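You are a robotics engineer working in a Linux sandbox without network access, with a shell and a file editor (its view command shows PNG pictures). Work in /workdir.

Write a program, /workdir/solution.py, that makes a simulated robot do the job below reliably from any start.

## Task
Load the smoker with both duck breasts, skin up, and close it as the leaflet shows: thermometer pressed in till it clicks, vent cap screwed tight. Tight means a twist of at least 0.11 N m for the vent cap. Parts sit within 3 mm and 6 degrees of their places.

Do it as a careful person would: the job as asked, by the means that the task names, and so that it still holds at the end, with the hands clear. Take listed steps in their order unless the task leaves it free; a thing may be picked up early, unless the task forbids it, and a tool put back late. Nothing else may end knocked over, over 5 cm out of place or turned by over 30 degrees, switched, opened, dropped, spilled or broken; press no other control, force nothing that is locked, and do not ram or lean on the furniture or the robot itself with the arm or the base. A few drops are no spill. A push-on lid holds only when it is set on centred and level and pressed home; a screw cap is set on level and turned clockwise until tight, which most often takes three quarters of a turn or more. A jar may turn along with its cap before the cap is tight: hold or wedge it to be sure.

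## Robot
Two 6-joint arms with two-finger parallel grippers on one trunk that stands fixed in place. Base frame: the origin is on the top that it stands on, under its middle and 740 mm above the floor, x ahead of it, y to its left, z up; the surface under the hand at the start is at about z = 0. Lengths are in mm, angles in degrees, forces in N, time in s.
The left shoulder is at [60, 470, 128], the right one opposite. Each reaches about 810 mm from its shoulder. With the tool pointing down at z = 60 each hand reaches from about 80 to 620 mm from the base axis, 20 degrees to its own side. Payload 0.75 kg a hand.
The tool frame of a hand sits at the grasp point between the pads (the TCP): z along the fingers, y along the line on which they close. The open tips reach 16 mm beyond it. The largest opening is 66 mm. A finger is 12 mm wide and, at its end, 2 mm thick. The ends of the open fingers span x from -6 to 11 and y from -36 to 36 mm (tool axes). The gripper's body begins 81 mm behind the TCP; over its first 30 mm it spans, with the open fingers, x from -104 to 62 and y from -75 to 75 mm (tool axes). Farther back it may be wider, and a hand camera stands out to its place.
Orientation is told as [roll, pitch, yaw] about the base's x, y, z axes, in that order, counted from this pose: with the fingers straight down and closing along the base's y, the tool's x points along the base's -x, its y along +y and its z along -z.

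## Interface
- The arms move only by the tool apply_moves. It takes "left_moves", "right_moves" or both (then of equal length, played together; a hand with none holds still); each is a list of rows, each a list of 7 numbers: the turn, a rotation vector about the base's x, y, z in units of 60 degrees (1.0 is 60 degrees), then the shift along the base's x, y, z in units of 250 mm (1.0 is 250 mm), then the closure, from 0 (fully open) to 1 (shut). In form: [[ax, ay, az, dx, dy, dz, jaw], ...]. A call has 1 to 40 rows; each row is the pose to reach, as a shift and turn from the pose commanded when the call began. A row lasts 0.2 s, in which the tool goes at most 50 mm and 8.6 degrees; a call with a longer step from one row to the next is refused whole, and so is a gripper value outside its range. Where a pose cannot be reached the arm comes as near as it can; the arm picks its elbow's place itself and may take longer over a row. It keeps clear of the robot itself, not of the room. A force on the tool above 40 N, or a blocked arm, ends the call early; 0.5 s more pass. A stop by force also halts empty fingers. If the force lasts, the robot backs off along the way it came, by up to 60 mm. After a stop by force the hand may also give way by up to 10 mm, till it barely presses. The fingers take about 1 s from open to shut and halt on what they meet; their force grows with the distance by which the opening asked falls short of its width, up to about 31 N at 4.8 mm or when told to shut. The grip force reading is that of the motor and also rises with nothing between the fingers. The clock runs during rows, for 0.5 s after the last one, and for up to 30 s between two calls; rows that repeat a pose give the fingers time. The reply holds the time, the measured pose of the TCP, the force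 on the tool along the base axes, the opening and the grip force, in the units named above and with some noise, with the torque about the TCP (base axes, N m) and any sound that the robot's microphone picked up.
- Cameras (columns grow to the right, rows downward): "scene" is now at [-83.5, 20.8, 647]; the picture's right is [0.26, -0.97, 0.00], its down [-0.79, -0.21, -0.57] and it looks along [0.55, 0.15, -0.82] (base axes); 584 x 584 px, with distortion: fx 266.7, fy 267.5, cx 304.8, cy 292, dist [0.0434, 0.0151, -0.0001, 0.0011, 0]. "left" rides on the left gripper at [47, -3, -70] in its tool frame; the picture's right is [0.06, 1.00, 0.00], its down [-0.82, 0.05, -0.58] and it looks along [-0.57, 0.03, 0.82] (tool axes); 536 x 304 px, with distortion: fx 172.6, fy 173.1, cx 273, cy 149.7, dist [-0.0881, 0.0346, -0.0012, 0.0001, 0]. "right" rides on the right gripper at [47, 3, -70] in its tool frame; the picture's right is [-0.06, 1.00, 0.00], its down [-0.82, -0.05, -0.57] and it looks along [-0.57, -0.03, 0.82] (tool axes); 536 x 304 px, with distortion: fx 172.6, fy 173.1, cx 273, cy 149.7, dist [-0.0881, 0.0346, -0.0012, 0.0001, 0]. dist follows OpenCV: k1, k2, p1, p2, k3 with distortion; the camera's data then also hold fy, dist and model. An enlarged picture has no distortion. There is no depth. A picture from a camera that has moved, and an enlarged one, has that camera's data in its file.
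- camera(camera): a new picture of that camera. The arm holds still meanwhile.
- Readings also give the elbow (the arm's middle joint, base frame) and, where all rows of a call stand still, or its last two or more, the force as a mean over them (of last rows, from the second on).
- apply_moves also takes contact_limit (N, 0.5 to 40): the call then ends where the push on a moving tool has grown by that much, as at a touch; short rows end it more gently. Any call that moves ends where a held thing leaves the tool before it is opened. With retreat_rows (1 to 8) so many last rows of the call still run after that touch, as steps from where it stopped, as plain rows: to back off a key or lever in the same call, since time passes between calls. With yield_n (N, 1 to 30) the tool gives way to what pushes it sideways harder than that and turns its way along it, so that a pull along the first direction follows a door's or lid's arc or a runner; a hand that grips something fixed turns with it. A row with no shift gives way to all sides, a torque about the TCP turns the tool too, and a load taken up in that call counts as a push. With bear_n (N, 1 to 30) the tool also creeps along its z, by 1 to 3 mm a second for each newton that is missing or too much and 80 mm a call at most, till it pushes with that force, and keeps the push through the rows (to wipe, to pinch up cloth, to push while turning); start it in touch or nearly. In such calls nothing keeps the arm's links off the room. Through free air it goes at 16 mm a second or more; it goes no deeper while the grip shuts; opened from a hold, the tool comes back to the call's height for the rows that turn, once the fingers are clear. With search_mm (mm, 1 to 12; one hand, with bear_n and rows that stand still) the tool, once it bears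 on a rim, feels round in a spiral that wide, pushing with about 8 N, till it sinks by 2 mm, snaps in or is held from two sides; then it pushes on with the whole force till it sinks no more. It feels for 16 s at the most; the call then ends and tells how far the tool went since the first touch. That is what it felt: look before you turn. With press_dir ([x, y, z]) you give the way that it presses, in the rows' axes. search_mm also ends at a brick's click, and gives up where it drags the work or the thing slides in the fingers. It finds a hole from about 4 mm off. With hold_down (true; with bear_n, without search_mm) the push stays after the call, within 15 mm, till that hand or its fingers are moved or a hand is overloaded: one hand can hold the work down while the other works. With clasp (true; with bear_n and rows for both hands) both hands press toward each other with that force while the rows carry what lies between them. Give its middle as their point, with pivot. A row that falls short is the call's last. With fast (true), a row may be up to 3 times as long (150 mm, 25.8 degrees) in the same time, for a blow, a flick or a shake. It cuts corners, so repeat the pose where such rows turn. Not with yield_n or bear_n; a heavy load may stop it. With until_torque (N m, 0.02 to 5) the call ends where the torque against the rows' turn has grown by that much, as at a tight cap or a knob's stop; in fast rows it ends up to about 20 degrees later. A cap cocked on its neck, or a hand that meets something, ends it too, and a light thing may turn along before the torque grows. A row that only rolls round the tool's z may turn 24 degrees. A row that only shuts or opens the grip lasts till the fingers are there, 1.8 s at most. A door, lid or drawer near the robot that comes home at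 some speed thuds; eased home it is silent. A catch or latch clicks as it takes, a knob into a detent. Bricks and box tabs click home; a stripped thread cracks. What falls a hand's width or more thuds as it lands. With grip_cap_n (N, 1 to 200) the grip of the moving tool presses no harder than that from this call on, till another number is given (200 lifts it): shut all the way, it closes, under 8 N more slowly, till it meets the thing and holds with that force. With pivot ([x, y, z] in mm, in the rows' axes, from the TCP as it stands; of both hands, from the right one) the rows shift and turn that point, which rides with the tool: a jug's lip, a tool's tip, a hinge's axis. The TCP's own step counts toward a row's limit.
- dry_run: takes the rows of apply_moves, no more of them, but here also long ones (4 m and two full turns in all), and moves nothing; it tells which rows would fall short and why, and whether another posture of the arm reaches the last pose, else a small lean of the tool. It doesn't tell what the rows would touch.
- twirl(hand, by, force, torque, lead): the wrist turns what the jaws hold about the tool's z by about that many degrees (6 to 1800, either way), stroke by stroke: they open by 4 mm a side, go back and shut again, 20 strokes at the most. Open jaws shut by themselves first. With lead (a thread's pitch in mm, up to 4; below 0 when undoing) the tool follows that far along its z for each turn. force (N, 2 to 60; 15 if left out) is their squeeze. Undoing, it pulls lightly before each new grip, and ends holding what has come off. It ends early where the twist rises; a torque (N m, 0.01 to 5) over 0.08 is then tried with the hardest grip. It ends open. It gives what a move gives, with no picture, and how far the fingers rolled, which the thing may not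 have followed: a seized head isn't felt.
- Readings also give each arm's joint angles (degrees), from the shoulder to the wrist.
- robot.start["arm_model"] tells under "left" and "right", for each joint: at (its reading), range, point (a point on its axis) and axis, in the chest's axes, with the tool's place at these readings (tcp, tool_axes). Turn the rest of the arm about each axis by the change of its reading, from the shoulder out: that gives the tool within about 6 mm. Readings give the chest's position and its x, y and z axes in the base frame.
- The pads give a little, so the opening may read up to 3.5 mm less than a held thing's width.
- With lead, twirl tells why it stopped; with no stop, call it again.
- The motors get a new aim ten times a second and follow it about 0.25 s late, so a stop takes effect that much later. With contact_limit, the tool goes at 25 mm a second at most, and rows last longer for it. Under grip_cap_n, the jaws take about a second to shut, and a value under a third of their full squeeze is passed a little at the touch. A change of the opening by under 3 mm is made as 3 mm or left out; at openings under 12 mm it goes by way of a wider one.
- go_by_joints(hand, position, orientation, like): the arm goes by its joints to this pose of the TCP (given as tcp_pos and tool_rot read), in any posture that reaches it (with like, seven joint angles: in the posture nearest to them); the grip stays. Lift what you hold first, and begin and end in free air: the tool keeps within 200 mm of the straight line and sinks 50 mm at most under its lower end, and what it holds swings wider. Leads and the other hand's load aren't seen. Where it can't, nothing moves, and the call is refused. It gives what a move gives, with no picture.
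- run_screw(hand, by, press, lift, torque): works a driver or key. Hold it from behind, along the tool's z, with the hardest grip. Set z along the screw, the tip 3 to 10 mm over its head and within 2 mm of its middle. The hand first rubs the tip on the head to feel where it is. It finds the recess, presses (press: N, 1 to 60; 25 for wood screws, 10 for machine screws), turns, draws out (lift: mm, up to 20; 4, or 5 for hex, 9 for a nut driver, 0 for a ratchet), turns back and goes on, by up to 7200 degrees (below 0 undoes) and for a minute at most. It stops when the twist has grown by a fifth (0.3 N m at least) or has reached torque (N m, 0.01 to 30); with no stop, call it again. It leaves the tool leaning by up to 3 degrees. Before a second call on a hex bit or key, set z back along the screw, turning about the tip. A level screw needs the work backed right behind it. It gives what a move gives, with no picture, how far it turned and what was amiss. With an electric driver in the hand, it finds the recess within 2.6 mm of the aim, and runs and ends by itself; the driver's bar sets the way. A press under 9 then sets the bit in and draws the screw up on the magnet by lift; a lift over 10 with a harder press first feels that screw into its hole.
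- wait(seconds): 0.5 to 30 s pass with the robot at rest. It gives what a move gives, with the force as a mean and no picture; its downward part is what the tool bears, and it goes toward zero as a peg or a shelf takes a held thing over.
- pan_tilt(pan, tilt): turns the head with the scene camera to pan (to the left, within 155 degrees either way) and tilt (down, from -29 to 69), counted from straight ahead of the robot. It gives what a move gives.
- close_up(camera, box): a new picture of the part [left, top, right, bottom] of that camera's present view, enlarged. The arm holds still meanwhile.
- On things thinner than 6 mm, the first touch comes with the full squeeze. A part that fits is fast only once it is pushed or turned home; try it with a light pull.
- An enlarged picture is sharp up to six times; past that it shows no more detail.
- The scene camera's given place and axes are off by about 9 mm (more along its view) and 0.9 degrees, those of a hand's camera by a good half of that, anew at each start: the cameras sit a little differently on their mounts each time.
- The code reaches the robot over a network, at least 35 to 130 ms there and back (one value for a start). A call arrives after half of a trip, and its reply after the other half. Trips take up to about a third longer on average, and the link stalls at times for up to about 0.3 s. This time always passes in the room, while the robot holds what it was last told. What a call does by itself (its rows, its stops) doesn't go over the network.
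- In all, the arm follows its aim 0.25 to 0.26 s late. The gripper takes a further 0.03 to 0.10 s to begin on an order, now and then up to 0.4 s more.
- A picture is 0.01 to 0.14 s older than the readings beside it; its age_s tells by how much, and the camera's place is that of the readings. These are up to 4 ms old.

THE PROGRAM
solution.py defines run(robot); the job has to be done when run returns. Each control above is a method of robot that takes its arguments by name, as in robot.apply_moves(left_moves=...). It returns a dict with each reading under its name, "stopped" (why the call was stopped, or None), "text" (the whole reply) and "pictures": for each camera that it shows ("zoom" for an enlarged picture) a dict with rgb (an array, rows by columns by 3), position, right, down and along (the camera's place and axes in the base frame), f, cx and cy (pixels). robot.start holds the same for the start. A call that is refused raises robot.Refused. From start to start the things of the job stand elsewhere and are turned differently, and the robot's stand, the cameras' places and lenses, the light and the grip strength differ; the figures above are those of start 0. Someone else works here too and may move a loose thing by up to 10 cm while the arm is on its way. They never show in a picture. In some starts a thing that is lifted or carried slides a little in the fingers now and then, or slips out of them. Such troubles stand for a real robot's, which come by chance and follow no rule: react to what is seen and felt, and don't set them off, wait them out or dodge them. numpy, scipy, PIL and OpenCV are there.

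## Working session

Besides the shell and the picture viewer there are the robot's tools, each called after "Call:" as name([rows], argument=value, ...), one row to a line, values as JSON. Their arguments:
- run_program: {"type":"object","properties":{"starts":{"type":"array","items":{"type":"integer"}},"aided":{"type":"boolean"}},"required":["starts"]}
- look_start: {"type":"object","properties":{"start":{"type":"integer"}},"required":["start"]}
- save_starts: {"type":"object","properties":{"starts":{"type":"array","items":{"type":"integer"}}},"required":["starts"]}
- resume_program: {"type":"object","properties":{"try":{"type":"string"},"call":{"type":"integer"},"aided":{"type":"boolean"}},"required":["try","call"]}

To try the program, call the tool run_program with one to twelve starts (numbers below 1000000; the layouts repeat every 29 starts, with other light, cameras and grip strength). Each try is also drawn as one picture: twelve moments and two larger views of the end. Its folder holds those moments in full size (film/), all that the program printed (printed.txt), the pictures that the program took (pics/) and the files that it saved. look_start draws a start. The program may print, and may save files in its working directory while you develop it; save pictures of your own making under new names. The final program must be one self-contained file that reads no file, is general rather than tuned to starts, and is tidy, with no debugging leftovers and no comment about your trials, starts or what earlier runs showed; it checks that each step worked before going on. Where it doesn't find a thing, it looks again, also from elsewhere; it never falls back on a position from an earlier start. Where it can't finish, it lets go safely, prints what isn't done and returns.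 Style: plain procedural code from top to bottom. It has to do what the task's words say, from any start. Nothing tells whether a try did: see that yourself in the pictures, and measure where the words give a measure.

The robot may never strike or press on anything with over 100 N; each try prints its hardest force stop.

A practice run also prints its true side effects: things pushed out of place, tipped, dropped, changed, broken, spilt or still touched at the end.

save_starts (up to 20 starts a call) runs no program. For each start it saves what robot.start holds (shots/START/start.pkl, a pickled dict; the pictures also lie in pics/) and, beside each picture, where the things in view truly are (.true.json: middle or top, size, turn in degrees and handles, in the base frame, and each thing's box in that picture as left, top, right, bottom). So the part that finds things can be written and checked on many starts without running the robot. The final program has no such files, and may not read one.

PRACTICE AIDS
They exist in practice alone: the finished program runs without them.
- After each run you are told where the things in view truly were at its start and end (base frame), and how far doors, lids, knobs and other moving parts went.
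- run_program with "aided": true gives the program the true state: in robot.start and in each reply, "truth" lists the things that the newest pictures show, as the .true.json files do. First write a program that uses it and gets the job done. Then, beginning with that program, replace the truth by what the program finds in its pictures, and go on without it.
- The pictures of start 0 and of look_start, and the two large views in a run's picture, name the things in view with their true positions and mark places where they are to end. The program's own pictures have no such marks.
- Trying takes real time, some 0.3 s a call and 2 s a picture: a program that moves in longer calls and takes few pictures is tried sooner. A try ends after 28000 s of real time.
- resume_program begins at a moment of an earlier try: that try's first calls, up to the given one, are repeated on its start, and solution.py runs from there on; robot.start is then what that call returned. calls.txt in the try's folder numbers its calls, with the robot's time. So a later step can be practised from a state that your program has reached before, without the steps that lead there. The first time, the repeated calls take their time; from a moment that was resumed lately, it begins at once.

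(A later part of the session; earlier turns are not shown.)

```bash
cd /workdir; sed -n 520,1050p solution.py
```

```text
        mean += gain * (miss[rows, k] * trust)[:, None]
        cover -= gain[:, :, None] * gain[:, None] * trust[:, None, None]
    some = slice(None, None, max(1, len(slopes) // 150))
    miss = offsets[some] - (mean @ slopes[some].T)[:, :, None]
    support = (weights[some] * np.exp(-0.5 * (miss / (1.5 * blur)) ** 2)).max(2).sum(1) * some.step
    return list(mean[np.argsort(((mean + start) ** 2).sum(1) - support)[:12]])


def polish(slopes, offsets, weights, blur, start, change):
    """Refine a pose change by weighted least squares: (merit, change, each sample's support, precision)."""
    rows = np.arange(len(slopes))
    for _ in range(6):
        miss = offsets - (slopes @ change)[:, None]
        match = weights * np.exp(-0.5 * (miss / blur) ** 2)
        k = match.argmax(1)
        support = match[rows, k]
        pull = slopes.T * support / (2 * blur) ** 2
        precision = pull @ slopes + np.eye(6)
        change = change + np.linalg.solve(precision, pull @ miss[rows, k] - change - start)
    return support.sum() - ((change + start) ** 2).sum(), change, support, precision


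def samples(picture, edges, solids, screens, T):
    """The edge samples of a thing at T (camera frame) that the picture shows: points, pixels and normals."""
    eye = inv(T)[:3, 3]
    points, along = outline(edges, eye)
    seen = carry(T, points)
    pixels = project(picture, seen)
    size = np.array(picture['rgb'].shape[1::-1])
    ok = (seen[:, 2] > 20) & (pixels > 3).all(1) & (pixels < size - 4).all(1) & ~hidden(solids, eye, points)
    for other_solids, other in screens:
        ok &= ~hidden(other_solids, inv(other)[:3, 3], carry(inv(other), seen))
    if 'mask' in picture:
        ok[ok] = picture['mask'][pixels[ok, 1].astype(int), pixels[ok, 0].astype(int)] > seen[ok, 2]
    tangents = unit(project(picture, carry(T, points[ok] + 0.2 * along[ok])) - pixels[ok])
    return points[ok], pixels[ok], tangents[:, ::-1] * [-1, 1]


def shares(pixels, spacing):
    """Weights of samples, which are less where they crowd together in the picture. Their mean is one."""
    weights = 1 / np.exp(-((pixels[:, None] - pixels) ** 2).sum(2) / spacing ** 2).sum(1)
    return weights / weights.mean()


def fit(views, T, root, solids=(), screens=(), rounds=((True, 2.5), (True, 1.6), (False, 1.2), (False, 0.9))):
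    """Fit a thing near T to views (picture, edges). Gives its change, that one's precision and each sample's support."""
    total, precision, support = np.zeros(6), np.eye(6), np.zeros(0)
    for wide, blur in rounds:
        now = T @ twist(root @ total)
        found = []
        for picture, edges in views:
            points, pixels, normals = samples(picture, edges, solids, screens, now)
            if len(points) >= 8:
                moved = [project(picture, carry(T @ twist(root @ (total + step)), points)) for step in np.eye(6) * 0.02]
                slopes = ((np.array(moved) - pixels) * normals).sum(2).T / 0.02
                scale = picture['f'] / carry(now, points)[:, 2:]
                grain = np.hypot(1, 0.22 * scale)
                reach = int(min(60, 2.5 * norm(slopes, axis=1).mean() * wide + 5 * grain.mean()))
                offsets, weights = edge_candidates(picture, pixels, normals, reach)
                found.append((slopes / grain, offsets / grain, weights, shares(pixels, 3 * scale.mean())))
        if not found:
            return np.zeros(6), np.eye(6), np.zeros(0)
        *data, share = (np.concatenate(column) for column in zip(*found))
        trials = [np.zeros(6)] + (guesses(*data, blur, total) if wide else [])
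        _, change, support, precision = max((polish(*data, blur, total, trial) for trial in trials), key=lambda result: result[0])
        total, support = total + change, support * share
    return total, precision, support


def snap(camera, box=None):
    """A new picture without distortion, of the whole view or a part of it."""
    height, width = state['lens'][camera]['rgb'].shape[:2]
    box = np.clip(box if box is not None else [0, 0, width, height], 0, [width, height] * 2)
    picture = dict(state['robot'].close_up(camera=camera, box=[int(v) for v in box])['pictures']['zoom'])
    if camera == 'scene':
        state['head'] = camera_pose(picture)
    return picture


def snap_around(camera, points, margin):
    """A picture that is enlarged round these points."""
    lens = state['lens'][camera]
    size = np.array(lens['rgb'].shape[1::-1])
    seen = carry(inv(where(camera + ' camera')), (points[:, None] + BALL * margin).reshape(-1, 3))
    pixels = np.clip(project(lens, seen), 0, size)
    low, high = pixels.min(0), pixels.max(0)
    half = size / 2 * np.clip(((high - low) / size).max(), 1 / 6, 1)
    middle = np.clip((low + high) / 2, half, size - half)
    return snap(camera, np.r_[middle - half, middle + half])


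def screens_for(name, viewer):
    """The other parts, which may hide this one. Held ones count as larger, since their places are less sure."""
    view = inv(where(viewer))
    return [(grown(SOLIDS[kind_of(other)], 2.5 * bool(holder(other))), view @ where(other)) for other in state['poses'] if other != name]


def measure(picture, camera, name):
    """Fit a part to a picture and believe the result if its edges are there. Gives None if it is out of sight."""
    viewer, kind = camera + ' camera', kind_of(name)
    add_mask(picture, camera)
    T, slope = relation(viewer, name)
    root = np.linalg.cholesky(slope @ state['cover'] @ slope.T + np.diag(FIT_NOISE ** 2))
    change, precision, support = fit([(picture, EDGES[kind])], T, root, SOLIDS[kind], screens_for(name, viewer))
    tight = norm(root[:2]) < 2.5
    if len(support) < 10:
        return None
    if support.mean() < (0.35 if norm(change) < 1.3 and tight else 0.42) + 4 / len(support) or norm(change) > 5.5:
        return False if len(support) >= 30 else None
    learn(slope, root, change, precision)
    return True


def look(camera, *names):
    """Look at parts with a camera, and tell for each whether it is about where it was expected."""
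    picture = snap_around(camera, np.vstack([carry(where(name), EDGES[kind_of(name)][::4, :3]) for name in names]), 18)
    answers = []
    for name in names:
        seen = measure(picture, camera, name)
        if seen is False:
            cover = state['cover'].copy()
            loosen(name, [4, 0.3, 4, 1, 9, 3] if holder(name) else [5, 5, 0, 0, 0, 3] if name == 'pan' else [5, 5, 3, 3, 3, 4])
            seen = measure(picture, camera, name)
            if not (seen or holder(name)):
                state['cover'] = cover
        answers.append(seen)
    return answers


def level_places(camera, name):
    """Where one new picture alone puts a part that rests level in the pan: a list of that place, empty if it isn't seen."""
    viewer = camera + ' camera'
    picture = snap_around(camera, carry(where('pan'), EDGES['pan'][::4, :3]), 18)
    add_mask(picture, camera)
    own = inv(where('pan')) @ where(name)
    own, poses = shift(*own[:2, 3], SEATS[kind_of(name)][2]) @ turn(z=yaw_of(own)), []
    for part, spread in (('pan', [1.5, 1.5, 1, 0.3, 0.3, 0.5]), (name, [2, 2, 0.3, 0.2, 0.2, 1.5])):
        T, kind = poses[0] @ own if poses else inv(where(viewer)) @ where('pan'), kind_of(part)
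        change, _, support = fit([(picture, EDGES[kind])], T, np.diag(spread), SOLIDS[kind], screens_for(part, viewer))
        if len(support) < 20 or support.mean() < 0.42:
            return []
        poses.append(T @ twist(spread * change))
    return [(inv(poses[0]) @ poses[1])[:2, 3]]


def measure_fingers(hand, views):
    T, slope = relation(hand + ' camera', hand)
    root = np.linalg.cholesky(slope @ state['cover'] @ slope.T + np.diag(FIT_NOISE ** 2) / 4)
    change, precision, support = fit(views, T, root, rounds=((True, 4), (True, 2.5), (True, 1.5), (False, 1.2), (False, 0.9)))
    if support.mean() < 0.6:
        return False
    learn(slope, root, change, precision)
    return True


# ---------------------------------------------------------------- finding parts

CELL = 2.0
GRID = np.stack(np.meshgrid(np.arange(-40, 720, CELL), np.arange(-720, 800, CELL), indexing='ij'), -1)
BOARD = 9.0
NEAR_EDGE, FAR_EDGE = -20, 620
ROBOT_PARTS = [(True, 0, 0, 50, 50, -99, 700, 0),
               *[(True, 50, y, r, r, -99, top, 0) for y in (-470, 470) for r, top in ((110, 180), (95, 280))]]
# Per kind: the height and the outline of its rim, the step of the search in yaw, its colour and that one's weight.
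RIMS = {'pan': (93, frame(119, 81.5, 0), 3, 'grey', 0.1), 'lid': (10, frame(120, 82.5, 0), 3, 'green', 1.0),
        'tray': (12, frame(112, 74.3, 0), 3, 'grey', 0.1), 'rack': (24, EDGES['rack'][:128], 3, 'grey', 0.0),
        'duck': (14, oval(27.5, 0, 64, b=61, power=2.3), 9, 'light', 0.6), 'cup': (15, oval(26.7, 0), 180, 'grey', 0.1),
        'puck': (19, oval(23.4, 0), 180, 'yellow', 0.6), 'cap': (16, oval(15.8, 0), 180, 'yellow', 0.6),
        'thermometer': (30, oval(22, 0), 180, 'white', 1.0), 'holder': (34, oval(13, 0), 180, 'light', 0.5)}
# Per kind: a colour, the points of the part that show it, how much of it is enough, and its weight.
MARKS = {'lid': ('red', oval(6.5, 17, 8, GROMMET), 0.7, 0.25), 'cup': ('grey', oval(14, 5, 12), 0.7, 0.25),
         'puck': ('yellow', oval(16, 9.5, 24), 0.45, 0.45), 'cap': ('yellow', oval(12.5, 10, 16), 0.4, 0.45),
         'thermometer': ('steel', np.vstack([line((0, 0, 3), (0, 0, 35), 6), oval(14, 45, 12)]), 0.7, 0.35)}
LEANS = {'cup': 14, 'puck': 18, 'cap': 26}
SMALL = ('duck1', 'duck2', *ROUND)
FALLEN_SLACK = np.array([9.0, 9.0, 12.0, 7.0, 7.0, 4.0])


def survey():
    """Enlarged pictures of the whole table from the head."""
    lens = state['lens']['scene']
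    ends = np.array([(x, y, z) for x, z in ((-10, 0), (FAR_EDGE, 70)) for y in (-680, 780)])
    pixels = np.clip(project(lens, carry(inv(where('scene camera')), ends)), 0, lens['rgb'].shape[1::-1])
    size = 0.75 * lens['f']
    starts = [np.linspace(low, high - size, int((high - low) / (0.85 * size)) + 1) for low, high in zip(pixels.min(0), pixels.max(0))]
    return [snap('scene', [x, y, x + size, y + size]) for y in starts[1] for x in starts[0]]


def shade(image, colour):
    """How much of a colour there is in log colours."""
    r, g, b = np.moveaxis(image, -1, 0)
    glare = 0.2 * (g > np.log(268))
    ramps = {'grey': (0.25 - np.ptp(image, axis=-1)) / 0.15, 'green': (g - np.maximum(r, b) - 0.1) / 0.12,
             'yellow': (np.minimum(r, g) - b + glare - 0.26) / 0.2, 'blue': (b - np.maximum(r, g) - 0.1) / 0.1,
             'red': (r - g - 0.3) / 0.3}
    ramps['steel'] = np.minimum(ramps['grey'], (g - 4.3) / 0.4)
    return np.clip(ramps[colour], 0, 1) if colour in ramps else g if colour == 'light' else image.min(-1)


def mosaic(pictures, camera, seen, cell, covers=()):
    """The pictures' log colours at a grid of points (camera frame), and where they show neither the robot, the towel nor the covers."""
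    total, weight = np.zeros(seen.shape, np.float32), np.zeros(seen.shape[:2], np.float32)
    for picture in pictures:
        mask = robot_mask(picture, camera, covers)
        x, y = cv2.split(project(picture, seen).astype(np.float32))
        share = np.clip(np.minimum(np.minimum(x, mask.shape[1] - 1 - x), np.minimum(y, mask.shape[0] - 1 - y)), 0, 40)
        share *= (seen[..., 2] > 40) & (cv2.remap(mask, x, y, cv2.INTER_NEAREST) == FAR)
        image = cv2.remap(np.log(cv2.blur(picture['rgb'], (3, 3)).astype(np.float32) + 20), x, y, cv2.INTER_LINEAR)
        both = (share > 0) & (weight > 0)
        if both.sum() > 100:
            image += np.median(total[both] / weight[both, None] - image[both], 0)
        total += image * share[..., None]
        weight += share
    image = total / np.maximum(weight, 1e-6)[..., None]
    return image, (weight > 0) & ~towel_in(image, cell)


def plan_view(pictures, camera, z, covers=()):
    """The mosaic of the pictures on the level z."""
    return mosaic(pictures, camera, carry(inv(where(camera + ' camera')), np.dstack([GRID, np.full(GRID.shape[:2], z)])), CELL, covers)


def edge_field(image, known, former=None):
    """The edges' directions as doubled angles, each as long as its edge is clear. Those of a former image are left out."""
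    def slopes_of(layers):
        return cv2.Sobel(layers, -1, 0, 1, scale=1 / 8) + 1j * cv2.Sobel(layers, -1, 1, 0, scale=1 / 8)

    slopes = slopes_of(image)
    field = (slopes ** 2).mean(2) * cv2.erode(known.astype(np.uint8), np.ones((3, 3), np.uint8))
    if former is not None:
        field *= norm(slopes_of(image - former), axis=2) > 0.55 * norm(slopes, axis=2)
    return (np.dstack([field.real, field.imag]) / (abs(field) + 0.035 ** 2)[..., None]).astype(np.float32)


def peaks(scores, grid, spacing):
    """The five highest scores that are this far apart: (score, place, index)."""
    found = []
    for _ in range(5):
        i = np.unravel_index(scores.argmax(), scores.shape)
        found.append((scores[i], grid[i], i))
        scores[norm(grid - grid[i], axis=2) < spacing] = -9
    return found


def sweep(kind, image, known):
    """The likeliest places of a kind's rim in a plan view: (score, x and y, yaw)."""
    _, rim, yaw_step, colour, emphasis = RIMS[kind]
    hue = shade(image, colour)
    layers = np.dstack([edge_field(image, known), np.where(known, hue, np.median(hue[known]))]).astype(np.float32)
    stride = 2 if yaw_step < 180 else 1
    layers, grid = cv2.GaussianBlur(layers, (0, 0), 0.6 * stride)[::stride, ::stride], GRID[::stride, ::stride]
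    half = int((norm(rim[:, :2], axis=1).max() + 16) / CELL / stride)
    layers = cv2.copyMakeBorder(layers, *[half] * 4, cv2.BORDER_REPLICATE)
    best, yaws = np.full(grid.shape[:2], -9.0), np.zeros(grid.shape[:2])
    for yaw in range(0, 180, yaw_step):
        cells = np.round(carry(turn(z=yaw), rim[:, :3])[:, :2] / CELL / stride).astype(np.int32) + half
        across = -(carry(turn(z=yaw), rim[:, 3:6]) @ [1, 1j, 0]) ** 2
        stencil = np.zeros((2 * half + 1, 2 * half + 1, 3), np.float32)
        np.add.at(stencil, tuple(cells.T), np.c_[across.real, across.imag, 0 * across.real] / len(rim))
        inside = cv2.fillConvexPoly(np.zeros(stencil.shape[:2], np.uint8), cv2.convexHull(cells[:, ::-1].copy()), 1)
        around = cv2.dilate(inside, np.ones((3, 3), np.uint8), iterations=6 // stride) - inside
        depth = cv2.distanceTransform(inside, cv2.DIST_L2, 3)
        stencil[..., 2] = emphasis * (depth / depth.sum() - around / around.sum())
        score = cv2.matchTemplate(layers, stencil, cv2.TM_CCORR)
        best, yaws = np.maximum(best, score), np.where(score > best, yaw, yaws)
    best[distance(ROBOT_PARTS, np.c_[grid.reshape(-1, 2), np.ones(best.size)]).reshape(best.shape) < 5] = -9
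    return [(score, place, yaws[i]) for score, place, i in peaks(best, grid, 25)]


def attitudes(kind, yaw):
    """The ways in which a part may lie on a level top, with its rim's middle on the z axis: (pose, that middle's height)."""
< truncated 41 characters >' else RIMS[kind][0]
    ways = [(turn(z=yaw + flip), middle) for flip in (0, 180)[:1 + (kind == 'lid')]]
    if kind in LEANS:
        ways += [(turn(z=azimuth) @ turn(y=LEANS[kind]), middle) for azimuth in range(0, 360, 72)]
    if kind == 'thermometer':
        ways += [(turn(y=180), 5.3)] + [(turn(z=azimuth) @ turn(y=61), 21.8) for azimuth in range(0, 360, 30)]
    return [(way @ shift(z=-middle), height) for way, height in ways]


def slack(kind):
    """How little is known of a part's pose where it was first seen."""
    lean = {'pan': 0.15, 'lid': 2.5, 'tray': 2, 'rack': 2, 'duck': 4, 'holder': 0.5}.get(kind, 7)
    return np.array([5, 5, 4, lean, lean, 4 * (RIMS[kind][2] < 180) + 0.1])


def off_centre(picture, point):
    """By how many pixels a point (camera frame) lies outside a picture."""
    half = np.array(picture['rgb'].shape[1::-1]) / 2
    return (abs(project(picture, point) - half) - half).max()


def tint(colour, marks, pictures, screens, T):
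    """How much of a colour the pictures show at some points of a part at T (camera frame)."""
    picture = min(pictures, key=lambda picture: off_centre(picture, carry(T, marks[:, :3].mean(0))))
    columns, rows = samples(picture, marks, (), screens, T)[1].round().astype(int).T
    return shade(np.log(picture['rgb'][rows, columns] + 20.0), colour).mean() if len(rows) else 0.35


def flipped(kind, T):
    return T @ shift(*2 * middle_of(kind)) @ turn(y=180)


def is_reversed(kind, pictures, camera, screens, T):
    """Whether a match at T is the wrong way up: a breast by its red side, the cap by the inner rim of its open side."""
    seen = inv(where(camera + ' camera')) @ T
    if kind == 'duck':
        return (tint('red', oval(8, 12, 12, b=35), pictures, screens, seen) > 0.55) == (T[2, 2] > 0)
    sight = unit(inv(seen)[:3, 3] - middle_of(kind))
    if kind != 'cap' or camera == 'scene' or abs(sight[2]) < 0.5:
        return False
    rim = oval(11.2, 16.7 * (sight[2] > 0))
    support = fit([(pictures[0], rim)], seen, np.diag([0.4, 0.4, 0.4, 0.5, 0.5, 0.1]), (), screens, ((False, 1.0),))[2]
    return len(support) > 15 and (support.mean() > 0.4) == (sight[2] > 0)


def doubt(kind, camera, T):
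    """A cost for a match that lies beyond reach, that is flat and seen edge on, or that reaches into the robot, the pan or its contents."""
    middle, body = carry(T, middle_of(kind)), carry(T, EDGES[kind][::4, :3])
    depth = -distance(ROBOT_PARTS, body).min()
    if kind != 'pan' and 'pan' in state['poses']:
        heap = block(118, 80, 0, 58 if 'rack' in state['fitted'] else 33 if 'tray' in state['fitted'] else 4)
        wall, pan = pan_wall(shift(*middle))
        depth = max(depth, -distance(wall + [heap], carry(inv(pan), body)).min())
        if 'lid' in state['fitted'] and off_pan(middle) < 0:
            depth = max(depth, 3 * (98 - middle[2]))
    face = 1 if kind in ROUND else abs(T[:3, 2] @ unit(where(camera + ' camera')[:3, 3] - middle))
    return 0.015 * max(depth - 8, 0) + max(0.5 - face, 0) + (not NEAR_EDGE < middle[0] < FAR_EDGE)


def best_pose(name, pictures, camera, starts, spread):
    """Fit a part from each of these starts (bonus, pose). Gives the best fit's worth and pose."""
    kind, view, results = kind_of(name), inv(where(camera + ' camera')), [(-np.inf, 0.0, None)]
    screens = screens_for(name, camera + ' camera')
    twins = [centre(other) for other in state['poses'] if other != name and kind_of(other) == kind]
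    for picture in pictures:
        add_mask(picture, camera)
    for bonus, T in starts:
        nearest = sorted(pictures, key=lambda picture: off_centre(picture, carry(view @ T, middle_of(kind))))
        views = [(picture, EDGES[kind]) for picture in nearest[:4 if RIMS[kind][2] < 9 else 1]]
        change, _, support = fit(views, view @ T, np.diag(spread), SOLIDS[kind], screens, ((True, 2.2), (True, 1.5), (False, 1.0)))
        worth = (support.sum() - 0.5 * change @ change) / (len(support) + 12) - 0.08 * (T[2, 2] < 0.99)
        T = T @ twist(spread * change)
        worth -= doubt(kind, camera, T)
        if kind in MARKS:
            colour, marks, enough, weight = MARKS[kind]
            worth -= weight * max(1 - tint(colour, marks, pictures, screens, view @ T) / enough, 0)
        if is_reversed(kind, pictures, camera, screens, T):
            T = flipped(kind, T)
        middle = carry(T, middle_of(kind))
        worth -= 0.04 * sum(norm(along_sight(camera, middle, place[2]) - place) < 30 for place in state['tried'][-12:])
        if all(norm(along_sight(camera, middle, twin[2]) - twin) > 15 for twin in twins) and distance(ROBOT_PARTS, middle[None]) > 0:
            results.append((worth + bonus, worth, T))
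    return max(results, key=lambda result: result[0])[1:]


def covers_for(names, camera):
    """Clouds of points on these known things, which are not to be mistaken for others."""
    eye = where(camera + ' camera')
    clouds = [carry(where(name), outline(EDGES[kind_of(name)], (inv(where(name)) @ eye)[:3, 3])[0])
              for name in names if name in state['poses']]
    fixtures = [state['fixtures'][name] for name in names if name in state['fixtures']]
    return clouds + [carry(T, np.vstack([corners(solid) for solid in solids])) for solids, T in fixtures]


def along_sight(camera, point, z):
    """The point at the height z that a camera sees in line with this one."""
    eye = where(camera + ' camera')[:3, 3]
    return eye + (point - eye) * (z - eye[2]) / (point[2] - eye[2])


def detect(name, pictures, camera, covered, level=BOARD / 2, middle=(0, 0), radius=2000):
    """The worth and the pose of the best match for a part that stands on a level top, in pictures from one place."""
    kind = kind_of(name)
    z = RIMS[kind][0] + level
    image, known = plan_view(pictures, camera, z, covers_for([other for other in covered if other != name], camera))
    known &= norm(GRID - middle[:2], axis=2) < radius
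    places = sweep(kind, image, known) if known.sum() > 200 else []
    starts = [(0.3 * score, shift(*along_sight(camera, np.r_[place, z], level + height)) @ way)
              for score, place, yaw in places if score > 0.6 * places[0][0] for way, height in attitudes(kind, yaw)]
    return best_pose(name, pictures, camera, starts, slack(kind) + [0, 0, 0, 1, 1, 0])


def facing(direction):
    """The least turn that takes the z axis to this direction."""
    x, y, z = direction
    return turn(*unit(np.array([-y, x, 0])) * np.degrees(np.arctan2(np.hypot(x, y), z)))


def tumbles(kind):
    """All the turns that a part may have after a fall."""
    step, steepest = (20, 90 if kind == 'puck' else 180) if kind in ROUND else (11, 45)
    leans = [turn(tilt * np.cos(azimuth), tilt * np.sin(azimuth)) for tilt in range(0, steepest + 1, step)
             for azimuth in np.linspace(0, 2 * np.pi, int(360 * np.sin(np.radians(tilt)) / step) + 1, endpoint=False)]
    return [lean @ turn(z=yaw) for lean in leans for yaw in np.arange(0, 180, 180 if kind in ROUND else 650 / size_of(kind))]


def silhouettes(kind, pictures, camera, point, radius, covers, former):
    """For each way in which a part may lie near a point, where its edges match best: (score, pose)."""
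    eye = where(camera + ' camera')
    ray, cell = carry(inv(eye), point), 1 + size_of(kind) / 45
    view, half = eye @ facing(ray), int((radius + size_of(kind)) / cell)
    steps = np.arange(-2 * half, 2 * half + 1) * cell / 2
    seen = carry(facing(ray), np.dstack([*np.meshgrid(steps, steps), np.full((len(steps), len(steps)), norm(ray))]))
    field = edge_field(*mosaic(pictures, camera, seen, cell / 2, covers), former and mosaic(former, camera, seen, cell / 2)[0])
    field = cv2.GaussianBlur(field, (0, 0), 1.3)[::2, ::2]
    lens = dict(rgb=field, f=norm(ray) / cell, cx=half, cy=half)
    for way, level in itertools.product(tumbles(kind), (0, 32, 64, 96) if off_pan(point) < radius else (0, 32)):
        way = way @ shift(*-middle_of(kind))
        height = level + BOARD / 2 - carry(way, EDGES[kind][:, :3])[:, 2].min()
        T = inv(view) @ shift(*along_sight(camera, point, height)) @ way
        _, pixels, normals = samples(lens, EDGES[kind][::1 + len(EDGES[kind]) // 200], SOLIDS[kind], (), T)
        if len(pixels) > 10 and height < 150:
            cells, across = np.round(pixels).astype(int), (normals @ [1j, 1]) ** 2 * shares(pixels, 3 / cell)
            corner = cells.min(0)
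            stencil = np.zeros((*np.ptp(cells, axis=0)[::-1] + 1, 2), np.float32)
            np.add.at(stencil, tuple((cells - corner).T[::-1]), np.c_[across.real, across.imag])
            _, score, _, place = cv2.minMaxLoc(cv2.matchTemplate(field, stencil, cv2.TM_CCORR))
            T = view @ facing(np.r_[place - corner, lens['f']]) @ T
            middle = carry(T, middle_of(kind))
            yield score / (len(pixels) + 20), shift(*along_sight(camera, middle, height) - middle) @ T


def hunt(name, pictures, camera, points, radius, covered=None, former=None):
    """The worth and the pose of the best match for a part near one of these points, however it lies."""
    kind, starts = kind_of(name), []
    covers = covers_for([other for other in covered or set(SMALL) - state['fitted'] if other != name], camera)
    matches = [(score - doubt(kind, camera, T), T) for point in points
               for score, T in silhouettes(kind, pictures, camera, point, radius, covers, former)]
    for score, T in sorted(matches, key=lambda match: -match[0]):
        alike = [other for _, other in starts if norm(along_sight(camera, T[:3, 3], other[2, 3]) - other[:3, 3]) < 30]
        if len(alike) < 8 and all(sum(apart(T, other)) > 25 for other in alike):
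            starts.append((score, T))
        if len(starts) > 15 + len(points):
            break
    starts += [(score, T @ turn(z=180)) for score, T in starts if kind == 'lid']
    return best_pose(name, pictures, camera, starts, FALLEN_SLACK)


def changed_places(pictures, former):
    """The places at which the table differs most from the former pictures."""
    (image, known), (old, was_known) = (plan_view(views, 'scene', 20) for views in (pictures, former))
    known = cv2.erode((known & was_known & (GRID[..., 0] < FAR_EDGE)).astype(np.uint8), np.ones((15, 15), np.uint8))
    change = (image - old) * known[..., None]
    change = norm(cv2.blur(change, (3, 3)) - cv2.blur(np.clip(change, -0.12, 0.12), (101, 101)), axis=2) * known
    return [np.r_[place, 20] for share, place, _ in peaks(cv2.blur(np.float32(change > 0.22), (13, 13)), GRID, 55) if share > 0.3]


def map_table(pictures):
    """Note the towel, where the table is seen and where it is bare, and the leaflet, which leans back from its foot."""
    state['towel'] = cv2.GaussianBlur(np.float32(towel_in(plan_view(pictures, 'scene', 12)[0], CELL)), (0, 0), 16 / CELL)
    image, known = plan_view(pictures, 'scene', 0)
    warmth = cv2.blur(image[..., 0] - image[..., 1], (3, 3))
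    state['seen'], state['bare'] = known, known & (warmth > 0.5 * np.median(warmth[known & (GRID[..., 0] < 200)]))
    image, known = plan_view(pictures, 'scene', 0, covers_for(['pan'], 'scene'))
    white, far = shade(image, 'white') * (shade(image, 'grey') > 0), known & (GRID[..., 0] > 580)
    _, labels = cv2.connectedComponents((known & (white > np.percentile(white[far], 90) - 0.25)).astype(np.uint8))
    cells = GRID[labels == np.bincount(labels[far & (labels > 0)]).argmax()]
    foot = np.percentile(cells[:, 0], 1)
    ends = np.percentile(cells[cells[:, 0] < foot + 40, 1], [0, 100])
    steps = [block(45, max(np.ptp(ends) / 2, 210) + 5, z, z + 92, x=40 + z / 3) for z in (0, 92, 184)]
    state['fixtures']['leaflet'] = steps, shift(foot, ends.mean())


# ---------------------------------------------------------------- moving
# A joint rests short of its command by its sag and, against its last motion, by its friction.

STIFFNESS = np.array([60.0, 165.0, 420.0, 40.0, 115.0, 10.0])
SAG = np.array([0, -1.08, -0.42, -0.5, -0.25, 0])
FRICTION = np.array([0.2, 0.56, 0.48, 0.2, 0.28, 0.22])
SMALLEST_STEP = np.array([0.05, 0.06, 0.06, 0.1, 0.1, 0.1])


def note_command(hand, q):
    state['drive'][hand].update(command=q.copy(), sense=np.zeros(6), bias=np.zeros(6))


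def anchor(hand, T):
    """Go to a pose nearby by the joints, after which the commanded pose is known exactly."""
    R = T @ DOWN
    angles = np.degrees([np.arctan2(R[2, 1], R[2, 2]), np.arcsin(-R[2, 0]), np.arctan2(R[1, 0], R[0, 0])])
    try:
        note_reply(state['robot'].go_by_joints(hand=hand, position=T[:3, 3].tolist(), orientation=angles.tolist(),
                                               like=state['reply'][hand + '_joint angles']))
    except state['robot'].Refused:
        return
    note_command(hand, state['q'][hand] if state['reply']['stopped'] else joints(hand, T))


def note_reply(reply):
    state['reply'] = reply
    state['heard'] += [sound for sound in ('click', 'snap', 'crack') if sound in reply['text'].partition('heard:')[2].partition('\n')[0]]
    for hand in HANDS:
        note_joints(hand, joints(hand, read_pose(reply, hand)))


def levers(hand, q, point=(0, 0, 0)):
    """How a point of the tool moves with each joint, in m per radian."""
    points = [carry(links(hand, q + change)[2], np.array(point, float)) for change in np.eye(7, 6, -1) * 0.1]
    return (np.array(points[1:]) - points[0]) / 1000 / np.radians(0.1)


def give(hand, q, force, point=(0, 0, 0)):
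    """By how much the command has to lead the joints for the tool to push with this force."""
    return np.degrees(levers(hand, q, point) @ force / STIFFNESS)


def lag(hand, q, sense):
    """By how much the command has to lead the joints for them to rest at q, having moved in this sense."""
    elbow, wrist, tool = links(hand, q)
    outward = np.array([np.cos(np.radians(q[0])), np.sin(np.radians(q[0])), 0]) / 300
    e, w, t = ((T[:3, 3] - SHOULDER[hand]) @ outward for T in (elbow, wrist, tool))
    weight = np.cross(tool[:3, 2], [0, 0, -1])
    loads = np.array([0, 0.425 * e + 0.4 * w + 0.225 * t, 0.67 * w + 0.375 * t - 1.04 * e,
                      weight @ wrist[:3, 2], weight @ wrist[:3, 1], 0])
    drive = state['drive'][hand]
    rest = SAG * loads + sense * (FRICTION + [0, 0.48, 0, 0, 0, 0] * abs(loads)) * drive['rub'] + drive['bias']
    return rest + (give(hand, q, [0, 0, drive['weight']]) if drive['weight'] else 0)


def send(hand, aims, step=40.0, **options):
    """Command these joint angles in turn, in rows of at most so many mm. Tells whether all rows were played.

    A stretched arm goes slowly, since its motors' torques read as large forces.
    """
    drive, rows = state['drive'][hand], []
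    for a, b in zip([drive['command']] + aims, aims):
        pace = max((min(a[2], b[2]) - ELBOW_BEND) ** 2 / 450, 0.8)
        for count in itertools.count(int(abs(b - a)[1:3].max() / pace) + 1):
            between = [a + (b - a) * i / count for i in range(count + 1)]
            tools = [links(hand, q)[2] for q in between]
```

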